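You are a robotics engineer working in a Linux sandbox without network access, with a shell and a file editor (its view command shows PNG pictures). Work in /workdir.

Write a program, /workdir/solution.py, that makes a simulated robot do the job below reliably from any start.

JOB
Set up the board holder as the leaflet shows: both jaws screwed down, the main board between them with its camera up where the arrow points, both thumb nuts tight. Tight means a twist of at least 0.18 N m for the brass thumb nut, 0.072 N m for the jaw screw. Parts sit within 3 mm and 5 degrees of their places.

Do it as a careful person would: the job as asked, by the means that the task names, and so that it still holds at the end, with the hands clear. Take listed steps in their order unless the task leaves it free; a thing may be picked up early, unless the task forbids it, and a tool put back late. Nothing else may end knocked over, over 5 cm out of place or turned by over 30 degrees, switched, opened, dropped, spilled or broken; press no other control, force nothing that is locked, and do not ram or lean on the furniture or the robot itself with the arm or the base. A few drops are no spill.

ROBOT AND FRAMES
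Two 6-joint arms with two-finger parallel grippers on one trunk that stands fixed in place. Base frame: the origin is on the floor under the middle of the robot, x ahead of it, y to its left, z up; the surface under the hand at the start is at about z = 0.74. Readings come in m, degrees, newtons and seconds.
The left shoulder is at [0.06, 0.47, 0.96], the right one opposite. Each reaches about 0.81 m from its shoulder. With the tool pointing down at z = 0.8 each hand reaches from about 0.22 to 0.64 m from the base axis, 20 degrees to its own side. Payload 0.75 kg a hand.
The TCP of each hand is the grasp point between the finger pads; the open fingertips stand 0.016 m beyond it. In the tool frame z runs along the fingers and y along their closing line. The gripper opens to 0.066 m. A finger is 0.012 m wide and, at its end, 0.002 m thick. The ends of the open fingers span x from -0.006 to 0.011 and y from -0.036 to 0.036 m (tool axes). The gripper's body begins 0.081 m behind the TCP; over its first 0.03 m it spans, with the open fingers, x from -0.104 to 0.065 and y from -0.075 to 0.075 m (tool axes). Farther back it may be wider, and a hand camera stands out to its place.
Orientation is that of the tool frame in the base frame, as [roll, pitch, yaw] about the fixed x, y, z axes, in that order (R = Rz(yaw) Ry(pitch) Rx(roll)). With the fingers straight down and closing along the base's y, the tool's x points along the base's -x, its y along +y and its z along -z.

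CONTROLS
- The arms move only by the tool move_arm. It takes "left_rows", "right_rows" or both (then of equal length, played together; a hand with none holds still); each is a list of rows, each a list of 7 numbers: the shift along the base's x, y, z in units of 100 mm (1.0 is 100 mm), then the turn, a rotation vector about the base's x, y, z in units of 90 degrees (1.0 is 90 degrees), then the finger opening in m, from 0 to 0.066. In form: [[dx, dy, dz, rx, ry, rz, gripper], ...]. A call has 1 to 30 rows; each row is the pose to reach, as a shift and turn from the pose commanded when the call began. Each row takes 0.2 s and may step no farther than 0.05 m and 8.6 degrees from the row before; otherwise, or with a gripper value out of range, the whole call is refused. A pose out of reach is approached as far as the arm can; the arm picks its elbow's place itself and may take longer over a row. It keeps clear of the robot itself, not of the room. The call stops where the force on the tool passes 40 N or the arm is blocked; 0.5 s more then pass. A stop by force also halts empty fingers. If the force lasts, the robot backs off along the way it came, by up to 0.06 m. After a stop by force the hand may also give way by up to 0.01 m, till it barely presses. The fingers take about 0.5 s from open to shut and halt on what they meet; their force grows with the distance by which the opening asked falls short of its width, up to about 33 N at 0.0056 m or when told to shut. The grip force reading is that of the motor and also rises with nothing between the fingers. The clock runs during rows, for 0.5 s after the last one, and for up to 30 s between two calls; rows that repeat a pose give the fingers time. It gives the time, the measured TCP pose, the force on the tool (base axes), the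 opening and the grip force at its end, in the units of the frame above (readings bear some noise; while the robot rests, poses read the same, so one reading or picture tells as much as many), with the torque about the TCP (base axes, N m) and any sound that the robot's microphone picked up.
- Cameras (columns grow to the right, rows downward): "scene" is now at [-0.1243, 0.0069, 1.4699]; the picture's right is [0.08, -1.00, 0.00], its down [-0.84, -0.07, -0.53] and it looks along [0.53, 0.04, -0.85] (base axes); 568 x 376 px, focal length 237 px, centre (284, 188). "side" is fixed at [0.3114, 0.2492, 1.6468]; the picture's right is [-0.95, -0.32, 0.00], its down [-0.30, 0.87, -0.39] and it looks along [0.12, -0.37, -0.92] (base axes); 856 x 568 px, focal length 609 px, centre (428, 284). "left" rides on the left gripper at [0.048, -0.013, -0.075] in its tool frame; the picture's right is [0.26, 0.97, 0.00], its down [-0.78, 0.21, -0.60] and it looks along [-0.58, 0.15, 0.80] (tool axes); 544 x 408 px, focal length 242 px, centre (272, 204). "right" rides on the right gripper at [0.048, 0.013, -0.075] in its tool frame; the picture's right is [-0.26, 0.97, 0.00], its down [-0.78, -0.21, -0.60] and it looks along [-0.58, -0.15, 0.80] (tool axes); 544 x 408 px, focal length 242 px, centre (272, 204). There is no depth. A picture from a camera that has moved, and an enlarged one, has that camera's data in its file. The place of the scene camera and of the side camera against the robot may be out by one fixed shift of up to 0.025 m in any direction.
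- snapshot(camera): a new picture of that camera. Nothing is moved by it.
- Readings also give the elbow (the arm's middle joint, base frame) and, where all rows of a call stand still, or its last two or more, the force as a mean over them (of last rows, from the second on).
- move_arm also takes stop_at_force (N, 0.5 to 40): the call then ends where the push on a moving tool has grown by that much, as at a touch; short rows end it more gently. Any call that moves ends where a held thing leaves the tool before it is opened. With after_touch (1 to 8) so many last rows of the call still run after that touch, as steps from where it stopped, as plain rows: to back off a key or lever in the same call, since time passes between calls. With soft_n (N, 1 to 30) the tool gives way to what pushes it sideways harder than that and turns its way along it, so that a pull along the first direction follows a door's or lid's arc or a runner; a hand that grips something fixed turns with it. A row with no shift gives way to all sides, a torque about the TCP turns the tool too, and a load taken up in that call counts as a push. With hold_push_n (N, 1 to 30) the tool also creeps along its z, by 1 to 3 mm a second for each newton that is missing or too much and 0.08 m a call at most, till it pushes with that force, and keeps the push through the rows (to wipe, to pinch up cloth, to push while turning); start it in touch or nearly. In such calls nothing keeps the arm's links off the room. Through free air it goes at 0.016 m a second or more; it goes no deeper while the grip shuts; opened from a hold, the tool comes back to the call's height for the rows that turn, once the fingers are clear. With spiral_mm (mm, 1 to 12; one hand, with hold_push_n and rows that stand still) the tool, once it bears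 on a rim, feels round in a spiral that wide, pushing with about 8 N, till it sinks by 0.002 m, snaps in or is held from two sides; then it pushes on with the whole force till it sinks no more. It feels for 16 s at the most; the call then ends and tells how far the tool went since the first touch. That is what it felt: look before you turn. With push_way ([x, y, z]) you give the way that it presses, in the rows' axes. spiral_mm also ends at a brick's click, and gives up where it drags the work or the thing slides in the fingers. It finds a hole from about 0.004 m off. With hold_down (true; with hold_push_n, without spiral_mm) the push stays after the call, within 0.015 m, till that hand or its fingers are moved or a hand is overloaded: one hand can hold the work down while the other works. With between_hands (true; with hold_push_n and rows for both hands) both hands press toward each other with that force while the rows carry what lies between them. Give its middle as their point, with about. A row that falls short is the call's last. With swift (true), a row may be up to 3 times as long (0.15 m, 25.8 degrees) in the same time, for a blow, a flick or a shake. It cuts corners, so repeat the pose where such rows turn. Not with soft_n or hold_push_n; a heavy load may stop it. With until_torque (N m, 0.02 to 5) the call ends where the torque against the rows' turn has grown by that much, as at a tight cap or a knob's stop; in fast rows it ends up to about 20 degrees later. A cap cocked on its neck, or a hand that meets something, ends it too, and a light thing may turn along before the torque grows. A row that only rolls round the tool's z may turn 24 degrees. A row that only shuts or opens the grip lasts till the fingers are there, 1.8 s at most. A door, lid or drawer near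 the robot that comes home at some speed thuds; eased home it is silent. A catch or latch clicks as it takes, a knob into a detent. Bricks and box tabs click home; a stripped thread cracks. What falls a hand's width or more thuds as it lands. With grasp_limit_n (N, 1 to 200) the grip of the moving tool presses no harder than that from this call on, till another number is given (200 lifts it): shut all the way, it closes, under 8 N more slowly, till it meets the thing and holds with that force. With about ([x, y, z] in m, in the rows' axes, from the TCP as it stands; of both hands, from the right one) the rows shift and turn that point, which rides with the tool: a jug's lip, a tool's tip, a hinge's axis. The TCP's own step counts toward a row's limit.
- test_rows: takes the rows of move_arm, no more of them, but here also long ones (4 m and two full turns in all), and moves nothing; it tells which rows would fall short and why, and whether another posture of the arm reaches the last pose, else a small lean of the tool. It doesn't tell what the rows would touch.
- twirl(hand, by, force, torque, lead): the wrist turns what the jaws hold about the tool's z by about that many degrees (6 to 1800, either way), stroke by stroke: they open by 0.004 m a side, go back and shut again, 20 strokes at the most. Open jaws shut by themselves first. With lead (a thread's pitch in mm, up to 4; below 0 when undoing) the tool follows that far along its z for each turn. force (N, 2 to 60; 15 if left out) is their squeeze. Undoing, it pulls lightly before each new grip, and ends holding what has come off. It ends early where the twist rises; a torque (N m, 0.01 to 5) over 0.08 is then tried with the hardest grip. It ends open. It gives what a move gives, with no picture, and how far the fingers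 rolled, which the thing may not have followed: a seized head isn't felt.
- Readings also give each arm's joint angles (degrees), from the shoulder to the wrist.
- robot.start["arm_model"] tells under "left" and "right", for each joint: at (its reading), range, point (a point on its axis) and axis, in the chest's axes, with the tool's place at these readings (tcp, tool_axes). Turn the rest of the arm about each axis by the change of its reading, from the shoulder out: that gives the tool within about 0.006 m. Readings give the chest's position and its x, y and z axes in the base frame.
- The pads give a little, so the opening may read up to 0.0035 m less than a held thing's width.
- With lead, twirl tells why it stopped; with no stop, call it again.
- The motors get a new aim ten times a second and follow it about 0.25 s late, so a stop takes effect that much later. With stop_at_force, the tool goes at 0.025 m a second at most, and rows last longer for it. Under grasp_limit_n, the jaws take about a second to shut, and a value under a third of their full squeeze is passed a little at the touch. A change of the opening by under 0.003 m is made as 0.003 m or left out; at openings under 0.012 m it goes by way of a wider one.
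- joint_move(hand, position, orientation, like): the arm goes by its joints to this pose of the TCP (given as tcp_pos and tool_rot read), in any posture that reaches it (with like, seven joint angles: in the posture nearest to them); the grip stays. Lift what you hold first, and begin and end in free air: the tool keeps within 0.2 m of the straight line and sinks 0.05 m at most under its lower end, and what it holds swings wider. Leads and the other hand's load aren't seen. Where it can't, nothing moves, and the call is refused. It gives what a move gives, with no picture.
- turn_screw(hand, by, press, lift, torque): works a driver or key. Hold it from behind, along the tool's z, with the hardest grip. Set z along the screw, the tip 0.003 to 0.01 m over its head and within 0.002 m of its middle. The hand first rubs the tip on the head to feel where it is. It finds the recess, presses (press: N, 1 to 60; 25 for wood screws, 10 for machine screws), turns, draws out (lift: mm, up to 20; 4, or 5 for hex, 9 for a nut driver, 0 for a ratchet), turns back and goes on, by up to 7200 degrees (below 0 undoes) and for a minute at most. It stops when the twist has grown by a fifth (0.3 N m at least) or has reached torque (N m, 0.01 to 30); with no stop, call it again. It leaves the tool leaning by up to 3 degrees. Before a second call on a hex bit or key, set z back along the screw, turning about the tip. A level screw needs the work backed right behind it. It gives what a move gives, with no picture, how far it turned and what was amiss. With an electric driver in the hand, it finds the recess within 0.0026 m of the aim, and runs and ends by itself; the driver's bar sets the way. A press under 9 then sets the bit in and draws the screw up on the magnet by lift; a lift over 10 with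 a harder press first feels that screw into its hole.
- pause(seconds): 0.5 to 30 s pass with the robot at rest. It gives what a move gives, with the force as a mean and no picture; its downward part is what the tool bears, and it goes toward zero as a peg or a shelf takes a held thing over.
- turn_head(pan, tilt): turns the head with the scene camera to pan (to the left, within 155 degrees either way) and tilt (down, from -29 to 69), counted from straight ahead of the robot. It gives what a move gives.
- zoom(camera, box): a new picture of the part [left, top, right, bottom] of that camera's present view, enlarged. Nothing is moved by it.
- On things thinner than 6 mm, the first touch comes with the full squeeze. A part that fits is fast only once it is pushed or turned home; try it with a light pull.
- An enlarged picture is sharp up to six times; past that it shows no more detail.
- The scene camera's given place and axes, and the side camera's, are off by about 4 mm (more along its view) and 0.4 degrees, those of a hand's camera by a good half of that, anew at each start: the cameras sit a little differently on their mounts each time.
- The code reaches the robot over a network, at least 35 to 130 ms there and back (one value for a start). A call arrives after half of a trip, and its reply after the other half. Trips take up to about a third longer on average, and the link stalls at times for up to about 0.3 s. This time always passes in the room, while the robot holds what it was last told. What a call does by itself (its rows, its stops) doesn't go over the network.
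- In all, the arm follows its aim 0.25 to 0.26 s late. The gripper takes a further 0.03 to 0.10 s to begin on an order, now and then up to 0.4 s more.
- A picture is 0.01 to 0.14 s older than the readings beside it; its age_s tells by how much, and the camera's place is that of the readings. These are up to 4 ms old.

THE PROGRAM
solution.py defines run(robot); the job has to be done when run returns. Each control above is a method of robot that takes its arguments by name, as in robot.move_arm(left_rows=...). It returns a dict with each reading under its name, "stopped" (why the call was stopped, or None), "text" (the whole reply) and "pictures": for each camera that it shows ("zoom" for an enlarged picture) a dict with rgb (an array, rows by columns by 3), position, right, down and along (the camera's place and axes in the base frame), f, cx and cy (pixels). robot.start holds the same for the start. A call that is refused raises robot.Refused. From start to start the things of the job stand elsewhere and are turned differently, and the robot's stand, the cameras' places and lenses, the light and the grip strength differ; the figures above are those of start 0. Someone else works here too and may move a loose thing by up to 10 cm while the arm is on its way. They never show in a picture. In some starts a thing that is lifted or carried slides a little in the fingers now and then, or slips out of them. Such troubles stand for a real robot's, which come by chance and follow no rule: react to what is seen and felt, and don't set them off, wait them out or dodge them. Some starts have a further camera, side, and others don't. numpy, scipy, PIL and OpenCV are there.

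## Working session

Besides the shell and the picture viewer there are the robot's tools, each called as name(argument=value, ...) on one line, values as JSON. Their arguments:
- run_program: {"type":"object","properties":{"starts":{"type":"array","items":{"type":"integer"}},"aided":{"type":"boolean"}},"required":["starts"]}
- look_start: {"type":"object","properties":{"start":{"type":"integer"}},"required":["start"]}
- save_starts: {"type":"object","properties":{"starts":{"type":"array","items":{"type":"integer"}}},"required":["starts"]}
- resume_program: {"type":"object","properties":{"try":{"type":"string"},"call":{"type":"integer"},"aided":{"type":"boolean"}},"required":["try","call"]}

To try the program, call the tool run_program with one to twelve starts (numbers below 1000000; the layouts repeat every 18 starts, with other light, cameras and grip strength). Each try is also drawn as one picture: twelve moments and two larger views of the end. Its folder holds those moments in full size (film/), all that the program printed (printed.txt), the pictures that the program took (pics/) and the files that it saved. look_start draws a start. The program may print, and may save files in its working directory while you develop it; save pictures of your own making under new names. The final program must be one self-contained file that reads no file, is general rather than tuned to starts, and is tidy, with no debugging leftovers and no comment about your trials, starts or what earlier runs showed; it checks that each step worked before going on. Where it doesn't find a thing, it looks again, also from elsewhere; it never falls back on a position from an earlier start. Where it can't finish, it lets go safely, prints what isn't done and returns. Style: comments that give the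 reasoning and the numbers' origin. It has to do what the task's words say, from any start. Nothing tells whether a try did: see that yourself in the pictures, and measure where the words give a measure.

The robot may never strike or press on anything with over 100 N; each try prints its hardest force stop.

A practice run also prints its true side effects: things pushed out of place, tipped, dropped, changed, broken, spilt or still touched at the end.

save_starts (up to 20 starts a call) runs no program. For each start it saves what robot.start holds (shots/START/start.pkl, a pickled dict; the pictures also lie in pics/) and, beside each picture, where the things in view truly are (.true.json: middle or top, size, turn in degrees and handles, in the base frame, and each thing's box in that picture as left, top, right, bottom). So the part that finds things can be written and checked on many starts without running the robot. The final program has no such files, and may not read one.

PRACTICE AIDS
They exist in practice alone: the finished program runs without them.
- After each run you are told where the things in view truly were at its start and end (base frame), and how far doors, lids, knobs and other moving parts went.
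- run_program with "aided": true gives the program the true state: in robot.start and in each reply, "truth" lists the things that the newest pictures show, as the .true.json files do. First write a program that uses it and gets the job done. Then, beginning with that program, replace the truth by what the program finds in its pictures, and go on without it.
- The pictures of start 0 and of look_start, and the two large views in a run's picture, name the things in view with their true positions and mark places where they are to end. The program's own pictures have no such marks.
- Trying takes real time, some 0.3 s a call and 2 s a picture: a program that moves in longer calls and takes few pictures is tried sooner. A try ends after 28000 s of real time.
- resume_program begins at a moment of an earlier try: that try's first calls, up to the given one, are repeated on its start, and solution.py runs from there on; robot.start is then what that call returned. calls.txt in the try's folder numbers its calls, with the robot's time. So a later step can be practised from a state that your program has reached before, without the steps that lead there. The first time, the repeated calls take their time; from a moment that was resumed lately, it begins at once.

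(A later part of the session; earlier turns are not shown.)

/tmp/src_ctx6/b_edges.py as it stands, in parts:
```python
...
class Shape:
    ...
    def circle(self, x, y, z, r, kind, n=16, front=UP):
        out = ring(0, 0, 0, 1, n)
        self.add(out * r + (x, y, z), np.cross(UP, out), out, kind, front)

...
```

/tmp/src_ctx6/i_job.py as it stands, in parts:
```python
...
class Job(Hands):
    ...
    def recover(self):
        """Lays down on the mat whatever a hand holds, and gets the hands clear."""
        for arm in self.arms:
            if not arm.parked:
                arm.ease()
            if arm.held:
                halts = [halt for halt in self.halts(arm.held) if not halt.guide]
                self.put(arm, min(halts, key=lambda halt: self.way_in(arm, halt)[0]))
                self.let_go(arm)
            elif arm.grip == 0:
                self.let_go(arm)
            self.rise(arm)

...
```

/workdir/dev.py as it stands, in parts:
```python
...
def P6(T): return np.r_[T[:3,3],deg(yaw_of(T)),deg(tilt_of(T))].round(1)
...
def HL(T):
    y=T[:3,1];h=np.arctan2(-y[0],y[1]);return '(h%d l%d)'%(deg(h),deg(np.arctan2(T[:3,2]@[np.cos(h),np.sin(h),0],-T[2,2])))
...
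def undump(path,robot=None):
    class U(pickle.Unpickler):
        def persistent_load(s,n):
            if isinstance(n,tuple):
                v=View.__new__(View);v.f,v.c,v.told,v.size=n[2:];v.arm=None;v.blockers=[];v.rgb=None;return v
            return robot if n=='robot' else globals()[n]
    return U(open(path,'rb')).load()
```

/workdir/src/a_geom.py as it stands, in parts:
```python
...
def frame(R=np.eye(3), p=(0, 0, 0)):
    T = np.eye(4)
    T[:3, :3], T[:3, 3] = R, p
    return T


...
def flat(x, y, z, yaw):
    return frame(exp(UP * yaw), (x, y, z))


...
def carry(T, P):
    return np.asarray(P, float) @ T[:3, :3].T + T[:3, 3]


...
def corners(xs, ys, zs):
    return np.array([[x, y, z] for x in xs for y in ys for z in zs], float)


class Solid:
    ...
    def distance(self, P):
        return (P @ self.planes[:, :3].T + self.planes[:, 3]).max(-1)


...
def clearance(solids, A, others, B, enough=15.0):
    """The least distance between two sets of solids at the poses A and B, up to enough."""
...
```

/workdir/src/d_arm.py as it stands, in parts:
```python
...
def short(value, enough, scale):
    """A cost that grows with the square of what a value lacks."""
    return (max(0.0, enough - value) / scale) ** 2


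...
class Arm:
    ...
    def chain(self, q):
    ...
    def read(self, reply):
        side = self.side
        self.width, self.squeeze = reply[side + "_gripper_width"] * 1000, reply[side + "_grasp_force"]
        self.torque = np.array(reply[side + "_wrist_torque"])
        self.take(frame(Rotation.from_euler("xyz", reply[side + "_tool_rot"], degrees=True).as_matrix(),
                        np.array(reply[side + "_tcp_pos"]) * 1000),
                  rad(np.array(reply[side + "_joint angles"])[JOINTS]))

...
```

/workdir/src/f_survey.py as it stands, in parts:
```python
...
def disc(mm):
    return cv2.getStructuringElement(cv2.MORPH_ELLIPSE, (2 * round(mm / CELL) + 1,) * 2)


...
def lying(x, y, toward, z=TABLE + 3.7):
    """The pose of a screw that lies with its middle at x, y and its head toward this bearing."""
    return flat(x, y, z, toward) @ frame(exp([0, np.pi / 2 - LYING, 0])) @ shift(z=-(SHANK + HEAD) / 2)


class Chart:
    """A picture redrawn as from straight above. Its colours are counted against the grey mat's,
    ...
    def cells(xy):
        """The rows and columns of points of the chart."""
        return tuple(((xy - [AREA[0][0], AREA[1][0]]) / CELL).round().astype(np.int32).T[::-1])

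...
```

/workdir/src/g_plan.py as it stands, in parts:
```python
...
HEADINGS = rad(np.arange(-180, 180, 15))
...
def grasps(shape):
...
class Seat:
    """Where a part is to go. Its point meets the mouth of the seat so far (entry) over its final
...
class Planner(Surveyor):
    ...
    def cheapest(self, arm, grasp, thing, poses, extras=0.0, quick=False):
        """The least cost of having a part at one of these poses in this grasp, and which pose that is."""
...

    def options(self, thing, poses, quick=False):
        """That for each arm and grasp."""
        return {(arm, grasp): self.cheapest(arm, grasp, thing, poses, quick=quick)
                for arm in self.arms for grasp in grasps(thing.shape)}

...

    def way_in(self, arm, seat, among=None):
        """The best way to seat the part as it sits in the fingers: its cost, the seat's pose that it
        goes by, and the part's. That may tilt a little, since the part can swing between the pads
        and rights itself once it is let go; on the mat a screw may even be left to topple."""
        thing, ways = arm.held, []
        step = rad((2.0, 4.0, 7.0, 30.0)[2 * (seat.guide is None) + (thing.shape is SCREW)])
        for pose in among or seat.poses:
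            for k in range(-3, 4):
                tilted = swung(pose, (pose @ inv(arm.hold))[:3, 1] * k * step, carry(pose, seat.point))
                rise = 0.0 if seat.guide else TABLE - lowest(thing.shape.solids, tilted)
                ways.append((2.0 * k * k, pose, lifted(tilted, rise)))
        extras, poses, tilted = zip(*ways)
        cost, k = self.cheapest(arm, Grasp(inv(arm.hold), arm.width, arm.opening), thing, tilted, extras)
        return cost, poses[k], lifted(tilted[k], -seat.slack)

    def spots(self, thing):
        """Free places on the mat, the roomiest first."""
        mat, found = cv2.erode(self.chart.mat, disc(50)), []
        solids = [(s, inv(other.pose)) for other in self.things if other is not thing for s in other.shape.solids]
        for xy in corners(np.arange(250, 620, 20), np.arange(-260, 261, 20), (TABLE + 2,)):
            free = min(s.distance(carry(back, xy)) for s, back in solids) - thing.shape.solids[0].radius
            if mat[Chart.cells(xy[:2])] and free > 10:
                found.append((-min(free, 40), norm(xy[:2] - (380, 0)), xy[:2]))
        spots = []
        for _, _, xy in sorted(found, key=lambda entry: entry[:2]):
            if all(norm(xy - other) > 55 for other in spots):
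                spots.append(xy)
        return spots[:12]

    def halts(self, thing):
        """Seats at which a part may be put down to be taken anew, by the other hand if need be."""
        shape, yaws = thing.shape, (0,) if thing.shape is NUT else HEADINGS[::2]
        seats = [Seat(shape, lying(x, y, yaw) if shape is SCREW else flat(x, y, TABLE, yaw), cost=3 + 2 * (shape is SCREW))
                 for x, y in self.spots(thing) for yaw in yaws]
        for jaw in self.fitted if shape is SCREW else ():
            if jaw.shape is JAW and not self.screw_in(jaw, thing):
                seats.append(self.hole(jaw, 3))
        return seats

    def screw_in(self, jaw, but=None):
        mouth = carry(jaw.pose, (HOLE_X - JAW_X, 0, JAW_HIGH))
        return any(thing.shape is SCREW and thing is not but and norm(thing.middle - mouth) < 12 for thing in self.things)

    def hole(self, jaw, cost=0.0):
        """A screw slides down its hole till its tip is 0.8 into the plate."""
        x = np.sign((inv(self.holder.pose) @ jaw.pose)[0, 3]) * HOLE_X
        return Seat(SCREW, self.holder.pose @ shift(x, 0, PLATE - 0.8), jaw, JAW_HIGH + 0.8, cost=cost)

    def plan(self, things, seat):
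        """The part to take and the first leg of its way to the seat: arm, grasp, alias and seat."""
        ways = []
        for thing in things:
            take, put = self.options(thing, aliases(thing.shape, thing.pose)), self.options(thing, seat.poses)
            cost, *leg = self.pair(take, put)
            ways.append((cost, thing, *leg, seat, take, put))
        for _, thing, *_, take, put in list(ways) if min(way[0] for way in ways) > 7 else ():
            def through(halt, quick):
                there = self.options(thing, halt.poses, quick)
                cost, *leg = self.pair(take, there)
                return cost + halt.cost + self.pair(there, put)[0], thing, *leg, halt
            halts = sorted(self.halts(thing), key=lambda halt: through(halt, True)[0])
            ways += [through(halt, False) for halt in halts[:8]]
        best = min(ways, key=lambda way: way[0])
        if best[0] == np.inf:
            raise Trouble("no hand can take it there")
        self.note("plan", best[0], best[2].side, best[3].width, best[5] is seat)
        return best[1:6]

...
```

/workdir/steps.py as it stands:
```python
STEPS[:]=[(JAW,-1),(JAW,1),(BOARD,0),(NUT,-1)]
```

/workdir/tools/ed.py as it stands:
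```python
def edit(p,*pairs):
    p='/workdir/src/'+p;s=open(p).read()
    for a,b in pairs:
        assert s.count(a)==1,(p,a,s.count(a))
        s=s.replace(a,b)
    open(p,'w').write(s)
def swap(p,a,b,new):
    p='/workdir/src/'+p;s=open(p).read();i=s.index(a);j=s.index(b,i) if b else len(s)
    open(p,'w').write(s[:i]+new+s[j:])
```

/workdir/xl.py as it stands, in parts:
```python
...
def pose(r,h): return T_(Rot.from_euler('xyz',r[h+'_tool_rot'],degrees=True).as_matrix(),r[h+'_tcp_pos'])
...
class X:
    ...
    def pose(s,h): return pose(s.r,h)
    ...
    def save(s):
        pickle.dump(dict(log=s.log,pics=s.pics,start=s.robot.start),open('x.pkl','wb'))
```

```bash
cd /workdir && grep 'stroke\|gauge' runs/060_start11/log.txt | tail -46 | sed 's/stroke //;s/: the torque grew by t/STOP/' | awk '{ if($2=="gauge") printf("G%s ",$6); else printf("%s%d/%s-%s/%s%s ",substr($2,1,1),$3,$7,$8,$11,$13)}'; echo; grep 'stroke\|gauge' runs/060_start14/log.txt | tail -12 | cut -c1-100; grep -n 'stroke' runs/060_start11/log.txt | tail -14 | head -6 | cut -c1-120; grep -B3 -A3 'c815' runs/060_start11/log.txt | cut -c1-150
```

```text
G-0.4 F60/26.20-26.20/0.11] F60/26.20-26.20/0.05] F60/26.20-26.20/0.05] F60/26.50-26.20/0.06] G-0.1 T39/26.70-26.70/0.08] T40/26.50-26.20/0.03] T39/27.00-27.00/0.11] T40/26.50-26.50/0.06] T38/26.70-26.50/0.36] T39/26.70-27.00/0.17] T39/27.00-27.00/0.17] T39/26.70-27.00/0.17] T39/26.70-27.00/0.20] T39/26.70-27.00/0.20] T39/26.70-27.00/0.20] T39/26.70-27.00/0.25] T39/26.70-27.00/0.24] T39/26.70-27.00/0.24] T39/26.70-27.00/0.21] T39/26.70-27.00/0.23] T39/26.70-27.00/0.24] T39/26.70-27.00/0.20] T39/26.70-27.00/0.29] T39/26.70-27.00/0.24] T39/26.70-27.00/0.27] T39/26.70-27.00/0.28] T39/26.50-27.00/0.27] T38/26.50-26.70/0.42] G-0.6 G0.8 F59/26.50-26.70/0.06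] F59/26.70-26.50/0.09] F60/26.50-0.00/-0.15]): G-1.4 T38/26.70-27.00/0.29] T39/26.50-27.00/0.33] T39/26.50-26.70/0.47] T39/26.50-27.00/0.32] T39/26.50-27.00/0.32] T39/26.50-27.00/0.30] T39/26.50-27.00/0.34] T4/26.20-26.70/0.04]): T3/26.50-26.70/-0.03]): G-0.34 
c480 gauge 0.94 [0.0 0.4 -0.1 -1.7 0.4 0.0] #39
c482 stroke False 89.70 [-1.9 -1.8 0.2] 26.30 26.30 [0.28 -0.14 0.07] 33.30 
c489 stroke False 89.80 [-0.0 -1.0 0.7] 26.30 26.30 [0.06 -0.14 0.07] 32.70 
c497 stroke False 89.86 [1.0 -1.5 2.6] 26.30 26.30 [0.05 -0.13 0.12] 33.30 
c505 stroke False 88.94 [-0.7 1.5 -3.3] 26.30 26.30 [-0.11 0.05 0.11] 33.40 
c510 gauge 0.95 [-0.0 0.2 0.3 -1.6 0.2 0.0] #40
c513 stroke False 89.42 [1.0 -1.3 0.6] 26.30 26.30 [0.25 -0.10 0.10] 33.10 
c520 stroke False 88.99 [0.9 1.4 -0.1] 26.30 26.30 [0.29 -0.06 0.29] 33.20 
c525 gauge 0.98 [-0.1 -0.1 -0.3 1.1 -0.2 -0.0] #41
c531 stroke True 24.29 [1.0 2.1 2.7] 26.60 26.30 [0.04 -0.36 -0.14] 32.70 ): the torque grew by 
c538 stroke True 2.62 [-2.1 -1.2 -0.3] 26.60 26.60 [0.09 -0.32 -0.08] 33.00 ): the torque grew by 
c544 gauge 1.00 [-0.2 -0.1 -0.9 0.9 -0.7 0.0] #42
365:c781 stroke True 39.29 [-1.0 -1.1 1.4] 26.50 27.00 [0.31 -0.12 0.27] 33.20 
366:c786 stroke True 38.67 [0.0 -1.2 1.8] 26.50 26.70 [0.34 -0.25 0.42] 32.80 
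374:c804 stroke False 59.88 [-0.8 -0.0 -2.6] 26.50 26.70 [0.33 -0.10 0.06] 32.70 
375:c810 stroke False 59.81 [0.8 1.2 0.9] 26.70 26.50 [0.26 -0.06 0.09] 32.90 
377:c815 stroke False 60.63 [0.6 -0.3 1.0] 26.50 0.00 [-0.11 0.30 -0.15] 22.90 ): the held thing left
380:c825 stroke True 38.57 [-0.1 -1.6 0.9] 26.70 27.00 [0.27 -0.06 0.29] 33.20 
c798 gauge 0.90 [0.2 0.2 0.8 -1.3 1.0 -0.0] #53
c804 stroke False 59.88 [-0.8 -0.0 -2.6] 26.50 26.70 [0.33 -0.10 0.06] 32.70 
c810 stroke False 59.81 [0.8 1.2 0.9] 26.70 26.50 [0.26 -0.06 0.09] 32.90 
c815 STOP stopped in row 9 (right hand): the held thing left the tool; the commanded pose is now the measured one
c815 stroke False 60.63 [0.6 -0.3 1.0] 26.50 0.00 [-0.11 0.30 -0.15] 22.90 ): the held thing left
c819 reg r True [0.28 -0.15 -0.44 -0.06 -0.13 -0.10] (h69 l34)
c820 gauge 0.97 [-0.0 -0.1 -1.4 1.1 -0.7 -0.0] #54
c825 stroke True 38.57 [-0.1 -1.6 0.9] 26.70 27.00 [0.27 -0.06 0.29] 33.20 
```

```bash
cd /workdir && rm probe.py; grep -v '  step\| reg ' runs/060_start11/log.txt | sed -n 3,44p | cut -c1-130; grep -v '  step\| reg ' runs/060_start11/log.txt | grep -A26 'mount board' | cut -c1-130
```

```text
c19 survey jaw(643,-331,746) jaw(593,124,746) nut(536,-251,747) nut(472,-239,747) ard(415,-17,748) ock(525,136,748) rew(525,118,75
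c19 == mount jaw -1 t=13/18
c30 survey jaw(643,-331,746) jaw(593,124,746) nut(472,-239,747) nut(537,-251,747) ard(415,-17,748) ock(525,136,748) rew(525,118,75
c30 plan 33.81 left 58 False
c30 == calibrate left t=18/33
c36 plan 31.48 left 58 False
c36 == pick left jaw (h-3 l47) t=41/48
c38 spot 0.92 [-0.6 0.5 -1.2 0.2 0.3 0.3] #1
c40 spot 1.00 [0.44 -0.27 0.31 -0.09 -0.11 -0.03] #2
c45 grip [-0.65 0.07 -0.45 -0.19 0.32 -0.23] 57.20 33.10
c47 held 0.88 184 [0.32 0.15 0.71 0.10 0.64 0.20] #3
c47 == put left [390.0 -200.0 740.0] t=60/60
c47 !! put it can't be set down as it sits in the fingers
c48 == put left [390.0 260.0 740.0] t=61/61
c76 survey jaw(391,261,746) jaw(643,-331,746) nut(472,-239,747) nut(537,-251,747) ard(415,-17,748) ock(525,136,748) rew(526,118,75
c76 plan 28.09 left 58 False
c76 == pick left jaw (h-150 l46) t=90/91
c79 spot 1.00 [-1.9 -2.1 -1.1 -0.7 -0.1 0.1] #4
c81 spot 0.96 [0.20 0.03 0.07 -0.01 -0.07 -0.07] #5
c85 grip [-0.38 -0.22 -0.06 0.20 -0.03 0.07] 57.20 32.60
c87 held 0.98 204 [-0.02 0.03 0.31 -0.33 -0.08 -0.26] #6
c87 == put left [390.0 -200.0 740.0] t=113/102
c115 survey jaw(390,-198,746) jaw(643,-331,746) nut(472,-239,747) nut(537,-251,747) ard(415,-17,748) ock(525,136,748) rew(526,118,
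c115 plan 14.01 right 58 True
c115 == calibrate right t=138/130
c121 plan 9.82 right 58 True
c121 == pick right jaw (h119 l40) t=160/146
c123 spot 1.00 [-0.3 2.7 -1.5 0.1 -0.4 -0.3] #7
c125 spot 0.89 [-0.37 0.10 0.30 -0.02 -0.02 -0.05] #8
c129 grip [0.68 0.67 -0.56 -0.23 0.07 -0.10] 57.20 32.80
c131 held 0.99 206 [-0.7 1.2 0.8 -0.0 -0.1 0.3] #9
c131 == put right [591.2 -10.1 753.8] t=179/156
c136 held 0.98 203 [-0.38 -0.02 0.13 0.16 0.48 0.10] #10
c139 held 0.97 201 [-0.07 0.01 0.02 -0.01 0.01 -0.00] #11
c152 stop [0.1 0.6 -1.0]
c154 held 0.94 195 [0.02 0.01 -0.01 -0.01 0.02 0.02] #12
c154 caught? [-0.2 0.6 -1.1]
c163 down [0.3 -0.5 -25.3] 27.20
c166 == sits right jaw [591.2 -10.1 753.8] t=211/179
c168 gauge 0.99 [0.11 -0.62 0.01 0.13 0.07 -0.24] #13
c168 == mount jaw 1 t=211/180
c181 survey jaw(643,-331,746) nut(472,-239,747) nut(537,-251,747) ard(415,-17,748) ock(525,136,748) rew(525,118,754) rew(515,86,74
c248 == mount board 0 t=293/245
c261 survey nut(536,-251,747) nut(472,-239,747) ard(415,-17,748) ock(525,136,748) rew(525,118,754) rew(513,86,744)
c261 plan 2.19 right 16 True
c261 == pick right board (h162 l-32) t=305/257
c264 spot 0.99 [1.4 0.5 -1.5 -0.5 1.1 -0.7] #22
c266 spot 0.98 [0.10 -0.05 0.22 0.11 0.10 0.04] #23
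c279 grip [-0.5 1.0 0.5 -0.1 -0.8 1.0] 14.90 33.40
c280 STOP stopped in row 7 (right hand): the held thing left the tool; the commanded pose is now the measured one
c280 !! pick it slipped out of the fingers
c294 survey nut(472,-239,747) nut(537,-251,747) ard(413,-22,747) ock(525,136,748) rew(526,118,754) rew(515,86,743)
c294 plan 2.11 right 16 True
c294 == pick right board (h163 l-30) t=341/280
c297 spot 0.98 [1.3 0.5 -0.4 0.5 -0.7 0.3] #24
c299 spot 0.98 [-0.16 0.10 -0.26 0.13 0.12 0.05] #25
c311 grip [-0.58 0.32 0.46 0.22 -0.24 0.56] 14.90 33.10
c313 held 0.99 198 [1.2 -0.2 0.1 0.5 0.3 -0.4] #26
c313 == put right [591.2 -79.1 765.8] t=365/293
c317 held 0.97 193 [-0.28 0.16 -0.48 0.50 0.09 -0.00] #27
c320 held 0.97 193 [0.01 -0.09 0.24 -0.20 0.21 -0.02] #28
c331 stop [0.4 -0.5 -3.2]
c333 held 0.97 180 [-0.07 -0.02 0.36 0.60 0.14 0.11] #29
c333 caught? [-0.2 -0.5 -3.2]
c337 down [-0.5 -0.9 -4.0] 4.00
c340 == sits right board [591.2 -79.1 765.8] t=386/312
c342 gauge 0.97 [-0.31 -0.12 -0.16 0.45 0.01 0.55] #30
c342 == mount thumb nut -1 t=386/313
c353 survey nut(537,-251,747) nut(472,-239,747) ock(525,136,748) rew(526,118,754) rew(515,86,744)
```

```bash
cd /workdir && cat > /tmp/b.py <<'E'
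exec(open('/workdir/dev.py').read())
job,name,args,calls=undump('/workdir/runs/060_start11/ck168_mount.pkl')
job2,*_=undump('/workdir/runs/060_start11/ck47_put.pkl')
t=job.fitted.pop();t.pose=flat(593,124,740,rad(-94));job.loose.append(t);job.chart.mat=job2.chart.mat
seat=job.seat(JAW,-1)
put=job.options(t,seat.poses)
for side in 'lr':
  ok=sorted([(v[0]+k[1].cost,k[0].side[0],k[1]) for k,v in put.items() if v[0]<np.inf and k[0].side[0]==side],key=lambda e:e[0])
  print([(round(float(c),1),s,HL(seat.pose@g.pose),carry(g.pose,TIP)[:2].round().tolist()) for c,s,g in ok[:4]])
take=job.options(t,[t.pose])
ok=sorted([(v[0]+k[1].cost,k[0].side[0],k[1]) for k,v in take.items() if v[0]<np.inf],key=lambda e:e[0])
print(len(ok),[(round(float(c),1),s,HL(t.pose@g.pose)) for c,s,g in ok[:8]])
print([tuple(s.astype(int).tolist()) for s in job.spots(t)])
m=job.chart.mat;ys,xs=np.nonzero(m);print(xs.min()*2+150,xs.max()*2+150,ys.min()*2-560,ys.max()*2-560)
im=np.zeros(m.shape+(3,),np.uint8);im[m>0]=90
for th in job.things:
    for s in th.shape.solids:
        cv2.fillConvexPoly(im,cv2.convexHull(np.column_stack(Chart.cells(carry(th.pose,s.points)[:,:2])[::-1])),(255,200,0))
for s in job.spots(t): cv2.circle(im,tuple(int(v) for v in Chart.cells(s)[::-1]),4,(0,255,0),-1)
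Image.fromarray(im.transpose(1,0,2)[::-1,::-1]).save('/tmp/a.png')
E
rm -f /tmp/a.png; python /tmp/b.py
```

```text
[]
[(5.2, 'r', '(h0 l47)', [0.0, 13.0]), (5.9, 'r', '(h0 l51)', [0.0, 13.0]), (6.0, 'r', '(h0 l41)', [0.0, 20.0]), (6.2, 'r', '(h0 l47)', [0.0, 19.0])]
74 [(-0.1, 'l', '(h176 l-14)'), (-0.0, 'l', '(h-4 l20)'), (0.2, 'l', '(h176 l-14)'), (0.3, 'l', '(h-4 l20)'), (0.3, 'l', '(h-4 l27)'), (0.6, 'l', '(h-4 l27)'), (0.9, 'l', '(h176 l-14)'), (1.1, 'l', '(h-4 l20)')]
[(550, 260), (610, 260), (390, -200), (610, 140), (390, -260), (610, 200), (390, 260)]
336 948 -520 364
```

View /tmp/a.png

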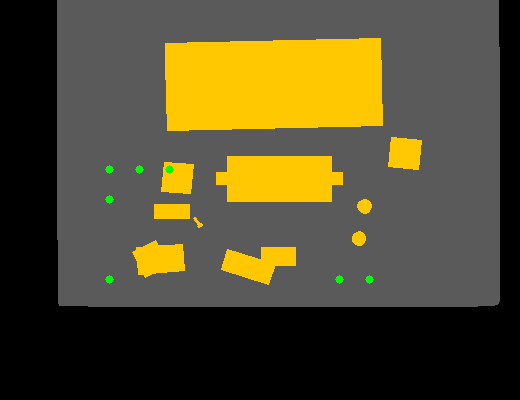

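```bash
cd /workdir && cat > /tmp/e.py <<'E'
exec(open('/workdir/tools/ed.py').read())
swap('g_plan.py','''    def spots(self, thing):''','''    def screw_in(''','''    def spots(self, thing):
        """Places on the mat with room for a part, those first that lie between the arms."""
        radius, found = thing.shape.solids[0].radius, []
        mat = cv2.erode(self.chart.mat, disc(max(radius + 5, 30)))
        solids = [(s, inv(other.pose)) for other in self.things if other is not thing for s in other.shape.solids]
        for xy in corners(np.arange(250, 620, 10), np.arange(-260, 261, 10), (TABLE + 2,)):
            free = min(s.distance(carry(back, xy)) for s, back in solids) - radius
            if mat[Chart.cells(xy[:2])] and free > 0:
                found.append((norm(xy[:2] - (400, 0)) - 8 * min(free, 30), xy[:2]))
        spots = []
        for _, xy in sorted(found, key=lambda entry: entry[0]):
            if all(norm(xy - other) > 42 for other in spots):
                spots.append(xy)
        return spots[:18]

    def halts(self, thing):
        """Seats at which a part may be put down to be taken anew, by the other hand if need be."""
        shape, seats = thing.shape, []
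        for x, y in self.spots(thing):
            for yaw in (0,) if shape is NUT else HEADINGS[::2]:
                pose = lying(x, y, yaw) if shape is SCREW else flat(x, y, TABLE, yaw)
                free = min(clearance(shape.solids[:1], pose, other.shape.solids, other.pose, 25)
                           for other in self.things if other is not thing)
                seats += [Seat(shape, pose, cost=3 + 2 * (shape is SCREW) + short(free, 25, 12))] * bool(free > 8)
        for jaw in self.fitted if shape is SCREW else ():
            if jaw.shape is JAW and not self.screw_in(jaw, thing):
                seats.append(self.hole(jaw, 3))
        return seats

''')
swap('g_plan.py','''    def options(self''','''    def way_in(''','''    def options(self, thing, poses, among=None, quick=False):
        """That for each arm and grasp that can have the part there."""
        ways = {key: self.cheapest(*key, thing, poses, quick=quick)
                for key in among or [(arm, grasp) for arm in self.arms for grasp in grasps(thing.shape)]}
        return {key: way for key, way in ways.items() if way[0] < np.inf}

    @staticmethod
    def pair(take, put):
        """The cheapest way from one table of options to another: cost, arm, grasp and alias."""
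        return min([(take[key][0] + put[key][0] + key[1].cost, *key, take[key][1]) for key in take if key in put],
                   key=lambda way: way[0], default=(np.inf, None, None, 0))

''')
edit('g_plan.py',("there = self.options(thing, halt.poses, quick)","there = self.options(thing, halt.poses, {**take, **put}, quick)"),
("ways += [through(halt, False) for halt in halts[:8]]","""for count, halt in enumerate(halts):   # the quick costs are the least that the full ones can be
                if count > 40 or through(halt, True)[0] >= min(way[0] for way in ways):
                    break
                ways.append(through(halt, False))"""))
edit('i_job.py',("key=lambda halt: self.way_in(arm, halt)[0]))","key=lambda halt: halt.cost + self.way_in(arm, halt)[0]))"))
E
python /tmp/e.py; cat > /tmp/b.py <<'E'
exec(open('/workdir/dev.py').read())
Planner.note=lambda s,*w,**k:print(*w)
for R,T in(('060_start11',flat(593,124,740,rad(-94))),):
  job,name,args,calls=undump('/workdir/runs/%s/ck168_mount.pkl'%R)
  t=job.fitted.pop();t.pose=T;job.loose.append(t)
  seat=job.seat(JAW,-1);t0=time.time()
  print([tuple(s.astype(int).tolist()) for s in job.spots(t)],time.time()-t0,len(job.halts(t)),time.time()-t0)
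  th,arm,g,al,to=job.plan([t],seat);print(P6(to.pose),HL(t.pose@g.pose),HL(to.pose@g.pose),job.cheapest(arm,g,t,[to.pose]),time.time()-t0)
  t.pose=to.pose;th,arm,g,al,to=job.plan([t],seat);print(P6(to.pose),HL(t.pose@g.pose),HL(to.pose@g.pose),job.cheapest(arm,g,t,[t.pose]),time.time()-t0)
job,name,args,calls=undump('/workdir/runs/058_start15/ck270_mount.pkl')
t=job.fitted.pop();t0=time.time();j2=undump('/workdir/runs/058_start15/ck18_mount.pkl')[0];t.pose=max([x for x in j2.loose if x.shape is JAW],key=lambda x:x.pose[1,3]).pose;t.pose[2,3]=740;job.loose.append(t);seat=job.seat(JAW,-1)
th,arm,g,al,to=job.plan([t],seat);print(P6(to.pose),HL(t.pose@g.pose),HL(to.pose@g.pose),job.cheapest(arm,g,t,[to.pose]),time.time()-t0)
t.pose=to.pose;th,arm,g,al,to=job.plan([t],seat);print(P6(to.pose),HL(t.pose@g.pose),HL(to.pose@g.pose),job.cheapest(arm,g,t,[t.pose]),time.time()-t0)
E
python /tmp/b.py; python tools/steps.py runs/058_start16 | sed -n 5,18p | cut -c1-260
```

```text
[(400, -190), (610, 120), (390, -240), (530, 250), (610, 170), (440, -170), (580, 250), (500, 0), (610, 220), (490, -170), (500, -50), (450, 70), (500, -100), (390, 260), (480, 260), (500, 220), (600, -250)] 0.23924875259399414 156 0.5306072235107422
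plan 13.62272468581789 left 58 False
[ 500.    0.  740. -180.    0.] (h-4 l20) (h-90 l20) (np.float64(0.5253297008090089), np.int64(0)) 2.3120627403259277
plan 9.138803998428576 right 58 True
[591.2 -10.1 753.8  90.1   0. ] (h90 l41) (h0 l41) (np.float64(3.112797670571319), np.int64(0)) 5.045584440231323
plan 13.311311990760409 left 58 False
[ 450.    0.  740. -180.    0.] (h-66 l28) (h-90 l28) (np.float64(0.725167239041544), np.int64(0)) 1.433767557144165
plan 8.63510053318038 right 58 True
[592.2 -19.1 753.8  89.6   0. ] (h90 l41) (h0 l41) (np.float64(2.378463454229317), np.int64(0)) 3.883734703063965
<held .87 5.1 7.2 1.2> v-.1,-.3,1.2 =-.6,-.9,1.1 =-.6,-.9,.9 v.1,-.0,.4 v.1,-.1,.4 v.2,-.2,.5 C(2.0,-2.6,.3)
=-2.8,4.0,.8 =-.6,2.2,1.3 =-.8,.9,1.3 =.9,-1.6,1.9 =.3,-1.5,.3 =-1.5,.2,-.1 =-2.1,.9,.4 v.2,.4,.2 v.1,.5,.1 =.6,.0,.1 =.6,-.1,.0 =.6,-.1,.0 =.6,-.1,.0 <held .81 .3 -3.5 -1.0> C(2.4,-.8,.7)
=-1.3,3.3,1.9 =-.7,1.9,1.6 v.2,.4,.6 v.3,.3,.7 v.3,.2,.6 C(1.4,-1.7,.3)
=-1.0,1.7,1.0 v-.8,2.0,-1.3 v.8,.6,-1.4 v.4,.6,-2.3 v.4,.6,-2.4 v.4,.6,-2.5 C(-.8,-.1,-6.2)
D(-1.8,1.7,-7.3)
v.4,-.1,1.8 =1.4,.5,2.0 v-.5,.1,1.7 v-.9,.0,1.7 v-.8,.1,1.6 v-.7,.2,1.6 v-.4,.4,1.6 v.5,1.0,1.4 v-.3,.1,1.4 v.6,.7,1.6 v.9,.8,1.6 v.7,.6,1.6 v.6,.5,1.6 v.6,.5,1.6 v.5,.4,1.5 v.3,.3,2.0 v.3,.2,1.7 v.4,.3,1.5 v.5,.3,1.5 v.6,.3,1.5 v.7,.4,1.5 v1.0,.7,1.3 =.0,-4.8
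=-.3,1.5,.4 =1.0,.4,.4 =.5,-1.0,.2 =.4,-.9,.1 C(-.3,-2.1,.1)
v-.4,.1,1.0 =-1.1,.3,.3 =.3,-.6,.1 =.4,-.7,.1 =1.4,-1.3,.1 C(.6,-2.3,.2)
=-1.0,.8,.9 v-.4,.0,.9 v-.3,.1,.5 v.3,-.4,.5 C(.8,-2.9,.1)
=.5,1.1,1.0 =-1.2,1.0,.8 =.6,-.3,-.2 =.6,-.3,-.2 C(-.7,-1.8,.0)
=.1,-.6,1.1 =1.3,.4,1.1 v-.1,.2,.7 =-1.4,.9,-.6 v-.8,.2,-2.0 C(.2,-.5,-2.6)
v-.7,-1.0,-2.6 v.6,.5,-2.6 D(.7,-.5,-6.9)
v.4,.6,1.7 v.6,.5,1.8 v.6,.3,1.5 v1.0,-.3,1.8 v1.1,.3,.9 v1.1,.2,.8 v1.2,.2,.7 =-3.1,.7,.8 =-1.8,.7,1.0 v-.2,-.8,.9 v-.1,-.9,.9 v.4,-1.2,.9 =-2.2,.8,1.1 v-1.0,-.5,1.1 v-.7,-.7,.9 v-.2,-1.0,1.0 =.5,-1.6,1.1 =.7,-1.6,1.1 =.7,-1.6,1.1 v.1,-.4,1.0 v.1,-.4,1.0 =-2.
v.2,-.5,-1.8 v.4,.9,-2.0 v.4,.8,-2.1 =-.9,1.0,-.8 =-.8,.9,-.7 =.6,-1.1,-.6 v.1,-.4,-1.4 v-.1,-.2,-1.4 v.1,-.2,-1.5 C(.6,-1.8,-1.8)
```

```bash
cd /workdir && awk '/mount screw -1/{f=1} /== sits/{if(f)exit} f' runs/058_start16/log.txt | grep -v '  step' | sed -n 6,60p | cut -c1-100
```

```text
c721 spot 0.82 [0.3 0.1 -1.9 -0.0 -0.0 -0.1] #56
c725 grip [0.28 0.25 0.78 0.11 -0.09 0.14] 7.80 30.30
c727 held 0.76 63 [0.3 -0.8 2.9 -2.4 -1.6 -0.2] #57
c727 == put left [480.1 159.6 753.0] t=874/798
c731 reg l True [0.16 -0.50 -0.41 -0.05 -0.01 -0.04] (h-149 l0)
c732 held 0.82 68 [0.06 -0.06 0.11 -0.19 -0.01 -0.01] #58
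c732 guide 1.00 [-0.06 0.02 -0.33 0.25 -0.34 0.06]
c734 reg l True [0.08 0.23 0.10 -0.00 0.03 0.00] (h-149 l0)
c735 held 0.84 70 [0.06 0.11 0.19 0.11 0.01 0.01] #59
c735 guide 1.00 [-0.03 0.19 -0.71 0.22 -0.30 0.01]
c747 stop [1.3 -0.6 0.3]
c748 held 0.84 65 [0.15 0.16 0.01 0.37 -0.44 0.03] #60
c748 guide 0.99 [-0.14 0.20 -0.57 0.07 -0.19 -0.00]
c748 caught? [0.7 -2.1 0.2]
c751 held 0.84 70 [-0.16 -0.32 -0.13 -0.65 0.30 -0.05] #61
c751 guide 1.00 [0.01 0.28 -0.30 0.42 -0.33 0.04]
c758 stop [0.32 -0.86 -0.11]
c759 held 0.87 68 [0.14 0.18 0.06 0.33 -0.31 0.03] #62
c759 guide 0.99 [0.19 0.20 -0.27 0.18 -0.27 0.03]
c759 caught? [-0.3 -2.1 0.1]
c763 held 0.83 70 [-0.09 -0.12 0.15 -0.46 0.40 -0.04] #63
c763 guide 0.99 [-0.01 0.10 -0.33 0.28 -0.31 0.06]
c771 stop [1.1 -0.8 0.1]
c772 held 0.86 68 [0.21 0.18 -0.08 0.58 -0.67 0.05] #64
c772 guide 0.99 [0.13 0.15 -0.16 0.08 -0.20 -0.01]
c772 caught? [0.6 -2.3 0.2]
c776 reg l True [-0.26 0.01 0.25 -0.00 0.04 -0.00] (h-149 l0)
c777 held 0.87 72 [-0.19 -0.24 0.14 -0.78 0.61 -0.06] #65
c777 guide 0.98 [-0.13 0.02 -0.19 0.30 -0.30 0.04]
c787 stop [1.2 -1.3 0.2]
c788 held 0.87 69 [0.15 0.19 -0.11 0.54 -0.56 0.04] #66
c788 guide 0.98 [-0.05 0.07 -0.29 0.15 -0.18 -0.00]
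c788 caught? [0.8 -2.9 0.1]
c792 held 0.89 75 [-0.18 -0.24 -0.02 -0.52 0.49 -0.05] #67
c792 guide 1.00 [-0.18 0.11 0.06 0.28 -0.27 0.04]
c802 stop [-0.23 -0.16 -0.17]
c803 held 0.88 69 [0.04 -0.03 -0.10 0.03 -0.21 0.00] #68
c803 guide 0.98 [-0.26 0.21 -0.33 0.15 -0.25 0.01]
c803 caught? [-0.7 -1.8 0.0]
c806 held 0.88 74 [-0.03 -0.01 -0.07 0.03 -0.00 0.00] #69
c806 guide 0.99 [-0.17 0.35 -0.06 0.36 -0.34 0.05]
c814 stop [0.3 0.5 -3.3]
c815 held 0.83 63 [0.37 0.31 0.33 0.42 -0.66 0.03] #70
c815 guide 1.00 [-0.28 0.07 -0.34 -0.04 -0.13 -0.03]
c815 caught? [0.2 -0.5 -2.6]
c820 down [0.7 -0.5 -6.9] 12.80
```

```bash
cd /workdir && ls runs/060_start16/pics | sed -n '60,66p'; cat > /tmp/b.py <<'E'
exec(open('/workdir/dev.py').read())
for R in sys.argv[1:]:
  job=undump(sorted(glob.glob(R+'/ck*_mount.pkl'))[0])[0]
  M=[json.loads(l) for l in open(R+'/moves.txt')];byc={m[0]:m for m in M}
  calls=[l.split() for l in open(R+'/calls.txt') if l[0].isdigit()]
  pc=[int(c[0]) for c in calls if c[3] in('snapshot','zoom')]
  fs=sorted([f for f in glob.glob(R+'/pics/*.json') if 'true' not in f and not os.path.basename(f).startswith('000')],key=lambda f:int(os.path.basename(f).split('_')[0]))
  print(R,len(pc),len(fs));n=0
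  for c,f in zip(pc,fs):
    if c-1 in byc:
        m=byc[c-1];arm=job.arms[m[1]=='right'];p=json.load(open(f))
        Rm=np.array([p['right'],p['down'],p['along']]).T;cam=frame(Rotation.from_matrix(Rm).as_matrix(),np.array(p['position'])*1000)
        T=arm.chain(rad(m[11]))[0];g=gap(cam@inv(arm.told_eye),T)
        n+=1
        if norm(g[:3])<20 and n%4==0: print(c,m[1][0],HL(T),(g*[1,1,1,57.3,57.3,57.3]).round(1).tolist(),'lag0',m[10][0])
E
python /tmp/b.py runs/060_start16 | head -30
```

```text
044_zoom.png
053_left.json
053_left.png
057_left.json
057_left.png
058_left.json
058_left.png
runs/060_start16 140 140
37 l (h95 l0) [-1.0, 0.0, -0.4, -0.0, 0.1, -0.0] lag0 -0.17
52 l (h2 l0) [0.1, -0.0, -0.1, -0.0, 0.0, -0.1] lag0 0.17
101 r (h90 l17) [-0.2, -0.2, -0.3, -0.1, 0.2, 0.0] lag0 -0.17
115 r (h19 l18) [-0.1, -0.2, -0.1, 0.0, 0.0, 0.1] lag0 -0.17
166 r (h95 l-29) [0.0, 0.4, -0.4, -0.0, 0.1, -0.1] lag0 0.17
198 r (h-176 l-27) [-0.4, -0.2, -0.1, -0.1, 0.1, -0.1] lag0 0.0
234 l (h-88 l10) [0.3, -1.3, -0.1, -0.0, -0.1, 0.0] lag0 -0.17
272 l (h91 l-14) [-1.5, -0.2, -0.5, -0.1, 0.0, -0.0] lag0 0.17
290 l (h121 l-16) [-1.2, -0.5, 0.0, -0.0, 0.1, -0.0] lag0 0.17
330 l (h111 l0) [-0.9, -0.5, -0.3, 0.0, 0.0, -0.0] lag0 -0.17
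396 l (h111 l0) [-1.3, -0.1, -0.3, -0.1, 0.1, -0.0] lag0 0.17
576 l (h111 l1) [-1.4, -0.5, -0.4, -0.0, 0.0, 0.0] lag0 0.17
755 l (h111 l0) [-1.4, -0.3, -0.2, -0.0, 0.1, 0.0] lag0 0.17
```

```bash
cd /workdir && cat src/b_edges.py
```

```text
# ----------------------------------------------------------------------------------------------
# Pictures, and fitting the edges of a known shape to them
# ----------------------------------------------------------------------------------------------

ANY, DARK, LIGHT, BLUE, GREEN, WARM, BARE = range(7)   # what an edge has on its inner side


def tints(rgb):
    """How strongly each kind shows; ratios, so that shade and brightness hardly count."""
    r, g, b = rgb[..., 0], rgb[..., 1], rgb[..., 2]
    total = r + g + b + 20
    light, blue, green = 0.5 * np.log(total), (b - r) / total, (2 * g - r - b) / total
    return np.stack([0 * total, -light, light, blue, green, -blue, -green], -1)


class View:
    """A picture with its camera. Points are given in the camera's axes (right, down, along)."""

    def __init__(self, picture):
        self.rgb = cv2.GaussianBlur(picture["rgb"].astype(np.float32), (0, 0), 0.7)
        self.f, self.c = picture["f"], np.array([picture["cx"], picture["cy"]], float)
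        axes = np.array([picture[k] for k in ("right", "down", "along")]).T
        self.told = frame(Rotation.from_matrix(axes).as_matrix(), np.array(picture["position"]) * 1000)
        self.size = np.array(self.rgb.shape[1::-1])
        self.blockers = []   # (solid, its pose in the camera, margin): what is known to be in the way
        self.arm = None

    @property
    def camera(self):
        return self.arm.pose @ self.arm.eye if self.arm else self.told

    def pixel(self, P):
        return self.c + self.f * P[..., :2] / np.maximum(P[..., 2:], 1.0)

    def ray(self, uv):
        xy = (np.asarray(uv, float) - self.c) / self.f
        return np.concatenate([xy, np.ones_like(xy[..., :1])], -1)

    def colour(self, uv):
        uv = (uv - 0.5).astype(np.float32)
        return cv2.remap(self.rgb, uv[..., 0], uv[..., 1], cv2.INTER_LINEAR, borderMode=cv2.BORDER_REPLICATE)

    def shows(self, P, others=()):
        uv = self.pixel(P)
        ok = (P[:, 2] > 10) & (uv > 4).all(1) & (uv < self.size - 4).all(1)
        for solid, pose, margin in [*self.blockers, *others]:
            back = inv(pose)
            ok[ok] = ~solid.hides(back[:3, 3], carry(back, P[ok]), margin)
        return ok


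class Shape:
    """Edge samples of a part. Each has a place, a tangent, a way out of the part and a kind, and
    counts where its first face looks toward the eye and (for an outline) its second looks away."""

    def __init__(self, name="", spacing=2.0, rough=0.25):
        self.name, self.spacing, self.rough = name, spacing, rough   # between samples; how far edges may stray
        self.rows, self.posts, self.solids, self.table = [], [], [], None

    def add(self, P, tangent, out, kind, front=UP, back=(0, 0, 0)):
        parts = [np.broadcast_to(np.asarray(v, float), P.shape) for v in (P, tangent, out, front, back)]
        self.rows.append(np.c_[np.hstack(parts), np.full(len(P), kind)])
        self.table = None

    def line(self, a, b, out, kind, front=UP, back=(0, 0, 0), n=None):
        a, b = np.asarray(a, float), np.asarray(b, float)
        n = n or max(2, round(norm(b - a) / self.spacing))
        self.add(a + np.outer((np.arange(n) + 1) / (n + 1), b - a), unit(b - a), out, kind, front, back)

    def patch(self, xy, z, kind):
        """A flat mark, its corners given anticlockwise."""
        P = np.c_[np.asarray(xy, float), np.full(len(xy), float(z))]
        for a, b in zip(P, np.roll(P, -1, 0)):
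            self.line(a, b, np.cross(unit(b - a), UP), kind)

    def circle(self, x, y, z, r, kind, n=16, front=UP):
        out = ring(0, 0, 0, 1, n)
        self.add(out * r + (x, y, z), np.cross(UP, out), out, kind, front)

    def rim(self, z, r, face, kind, crease=None, n=24):
        """Where a round part's side meets its top (face 1) or its underside (face -1)."""
        out, end = ring(0, 0, 0, 1, n), UP * face
        P, along = out * r + UP * z, np.cross(UP, out)
        self.add(P, along, out + end, kind, end, out)
        self.add(P, along, out + end, kind, out, end)
        if crease is not None:
            self.add(P, along, out, crease, unit(out - 0.15 * end))

    def box(self, xs, ys, zs, kind, crease=ANY, inset=0.0, foot=True):
        """An upright box: its outline, and with crease the top's edges over the sides in view."""
        self.solids.append(Solid(corners(xs, ys, zs)))
        xy = np.array([[xs[0], ys[0], 0], [xs[1], ys[0], 0], [xs[1], ys[1], 0], [xs[0], ys[1], 0]], float)
        low, high = UP * zs[0], UP * zs[1]
        for a, b in zip(xy, np.roll(xy, -1, 0)):
            along = unit(b - a)
            out, p, q = np.cross(along, UP), a + along * inset, b - along * inset
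            self.line(p + high, q + high, out, kind, UP, out)
            if foot:
                self.line(p + low, q + low, out - UP, kind, out)
            if crease is not None:
                self.line(p + high, q + high, out, crease, unit(out - 0.15 * UP))
            if zs[1] - zs[0] > 8 and not inset:
                self.line(b + low, b + high, out + along, kind, out, along)
                self.line(b + low, b + high, out + along, kind, along, out)

    def post(self, x, y, r, z0, z1, kind, n=5, solid=True):
        """An upright cylinder, whose flanks depend on where it is seen from."""
        self.posts.append((x, y, r, np.linspace(z0, z1, n + 2)[1:-1], kind))
        if solid:
            self.solids.append(Solid(np.r_[ring(x, y, z0, r), ring(x, y, z1, r)]))

    def samples(self, eye):
        if self.table is None:
            self.table = np.vstack(self.rows) if self.rows else np.zeros((0, 16))
        S = self.table
        look = unit(eye - S[:, :3])
        S = S[((S[:, 9:12] * look).sum(1) > 0.02) & ((S[:, 12:15] * look).sum(1) <= 0)]
        rows = [S[:, [0, 1, 2, 3, 4, 5, 6, 7, 8, 15]]]
        for x, y, r, zs, kind in self.posts:
            to = (eye - (x, y, 0)) * (1, 1, 0)
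            c = r / max(norm(to), 1e-6)
            for side in (-1, 1) if c < 0.5 else ():
                out = unit(to) * c + side * np.cross(UP, unit(to)) * np.sqrt(1 - c * c)
                rows.append([[x + r * out[0], y + r * out[1], z, *UP, *out, kind] for z in zs])
        S = np.vstack(rows)
        for solid in self.solids:
            S = S[~solid.hides(eye, S[:, :3], -0.35)]
        return S


def find_edges(view, shape, pose, reach, others=()):
    """For each sample in view, the three best edges within reach pixels across it."""
    S = shape.samples(inv(pose)[:3, 3])
    S = S[view.shows(carry(pose, S[:, :3]), others)]
    if len(S) < 6:
        return None
    uv = view.pixel(carry(pose, S[:, :3]))
    along = unit(view.pixel(carry(pose, S[:, :3] + 0.1 * S[:, 3:6])) - uv)
    across = np.c_[along[:, 1], -along[:, 0]]
    outward = view.pixel(carry(pose, S[:, :3] + 0.1 * S[:, 6:9])) - uv
    across *= np.where((across * outward).sum(1) < 0, -1, 1)[:, None]
    s = np.arange(-reach - 3, reach + 3.01, 0.5)
    line = uv[:, None] + s[:, None] * across[:, None]
    colours = sum(view.colour(line + k * along[:, None]) for k in (-1, 0, 1)) / 3
    step = norm(colours[:, 8:-4] - colours[:, 4:-8], axis=2)
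    kind = S[:, 9].astype(int)
    tint = tints(colours)[np.arange(len(S)), :, kind]
    fall = tint[:, 1:-11] - tint[:, 11:-1]
    fitting = np.where(kind[:, None] == ANY, 1.0, np.clip(fall / 0.12, 0, 1))
    left, mid, right = step[:, :-2], step[:, 1:-1], step[:, 2:]
    score = np.where((mid > left) & (mid >= right) & (mid > 7), np.sqrt(mid) * fitting[:, 1:-1], 0)
    place = s[7:-7] + 0.25 * (left - right) / np.minimum(left - 2 * mid + right, -1e-6)
    best = np.argsort(-score, 1)[:, :3]
    score, place = np.take_along_axis(score, best, 1), np.take_along_axis(place, best, 1)
    place[(score < 0.45 * score[:, :1]) | (score < 1.5)] = 1e3
    return S, across, (across * uv).sum(1)[:, None] + place


def misfit(view, pose, found):
    """How far each sample lies from its nearest edge, and how a nudge of the pose changes that."""
    S, across, edges = found
    P = carry(pose, S[:, :3])
    off = edges - (across * view.pixel(P)).sum(1)[:, None]
    off = off[np.arange(len(S)), np.abs(off).argmin(1)]
    G = view.f / P[:, 2:] * np.c_[across, -(across * P[:, :2]).sum(1) / P[:, 2]]
    return off, np.c_[G, np.cross(P - pose[:3, 3], G)]


class Fit:
    """A part's pose in a camera, the information of that pose, and the share of edges that agree."""

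    def __init__(self, pose, info=np.zeros((6, 6)), share=0.0, count=0):
        self.pose, self.info, self.share, self.count = pose, info, share, count


def fit(view, shape, pose, reaches=(10, 5, 3, 2), prior=None, others=()):
    """Pulls the shape onto the picture's edges. The prior is a pose and its information."""
    mean, firm = prior or (pose, spread(30, 0.5))
    grain = max(1.0, shape.rough * view.f / norm(pose[:3, 3]))   # in pixels
    for reach in np.maximum(reaches, 2 * grain).round():
        found = find_edges(view, shape, pose, reach, others)
        if found is None:
            return Fit(pose)
        for width in np.maximum(1.5 * grain, reach * np.array([1.3, 1.0, 0.8, 0.6])):
            off, J = misfit(view, pose, found)
            # Neighbouring samples err together, so each counts for less than its own scatter says.
            weight = np.clip(1 - (off / width) ** 2, 0, 1) ** 2 / max(0.8 * grain, width / 6) ** 2
            info = J.T @ (J * weight[:, None])
            pose = nudge(pose, np.linalg.solve(info + firm, J.T @ (weight * off) + firm @ gap(mean, pose)))
    agree = np.abs(misfit(view, pose, found)[0]) < grain
    return Fit(pose, info, agree.mean(), int(agree.sum()))


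def spread(mm, turn, R=np.eye(3)):
    """The information of a pose that is uncertain by so much along and about the axes of R."""
    B = np.kron(np.eye(2), R)
    return B @ np.diag(1 / np.r_[np.broadcast_to(mm, 3), np.broadcast_to(turn, 3)] ** 2) @ B.T


def seek(view, shape, pose, span, prior=None, others=(), tries=3):
    """Fits a shape that may lie up to span pixels from where it is expected."""
    small = cv2.GaussianBlur(tints(view.rgb).astype(np.float32), (0, 0), 2.5)
    gy, gx = np.gradient(small, axis=(0, 1))
    steps = np.arange(-span, span + 1, 3.0)
    moves = np.stack(np.meshgrid(steps, steps), -1).reshape(-1, 2)
    guesses = []
    for roll in rad([-4, 0, 4]):
        turned = nudge(pose, np.r_[0, 0, 0, unit(pose[:3, 3]) * roll])
        found = find_edges(view, shape, turned, 2, others)
        if found is None:
            continue
        S, across = found[0][::2], found[1][::2]
        uv = view.pixel(carry(turned, S[:, :3]))
        at = np.clip((uv + moves[:, None]).astype(int), 0, view.size - 1)
        kind = S[:, 9].astype(int)
        pick = (at[..., 1], at[..., 0], np.where(kind == ANY, LIGHT, kind))
        fall = -(gx[pick] * across[:, 0] + gy[pick] * across[:, 1])
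        score = np.clip(np.where(kind == ANY, 0.5 * np.abs(fall), fall), -0.005, 0.025).sum(1)
        for _ in range(tries):
            k, middle = score.argmax(), uv.mean(0)
            swing = np.cross(unit(view.ray(middle)), unit(view.ray(middle + moves[k])))
            guesses.append((score[k], frame(exp(swing)) @ turned))
            score[norm(moves - moves[k], axis=1) < 9] = -1e9
    guesses.sort(key=lambda g: -g[0])
    fits = [fit(view, shape, g, (12, 8, 5, 3, 2), prior, others) for _, g in guesses[:tries + 2]]
    return max(fits, key=lambda f: f.count, default=Fit(pose))
```

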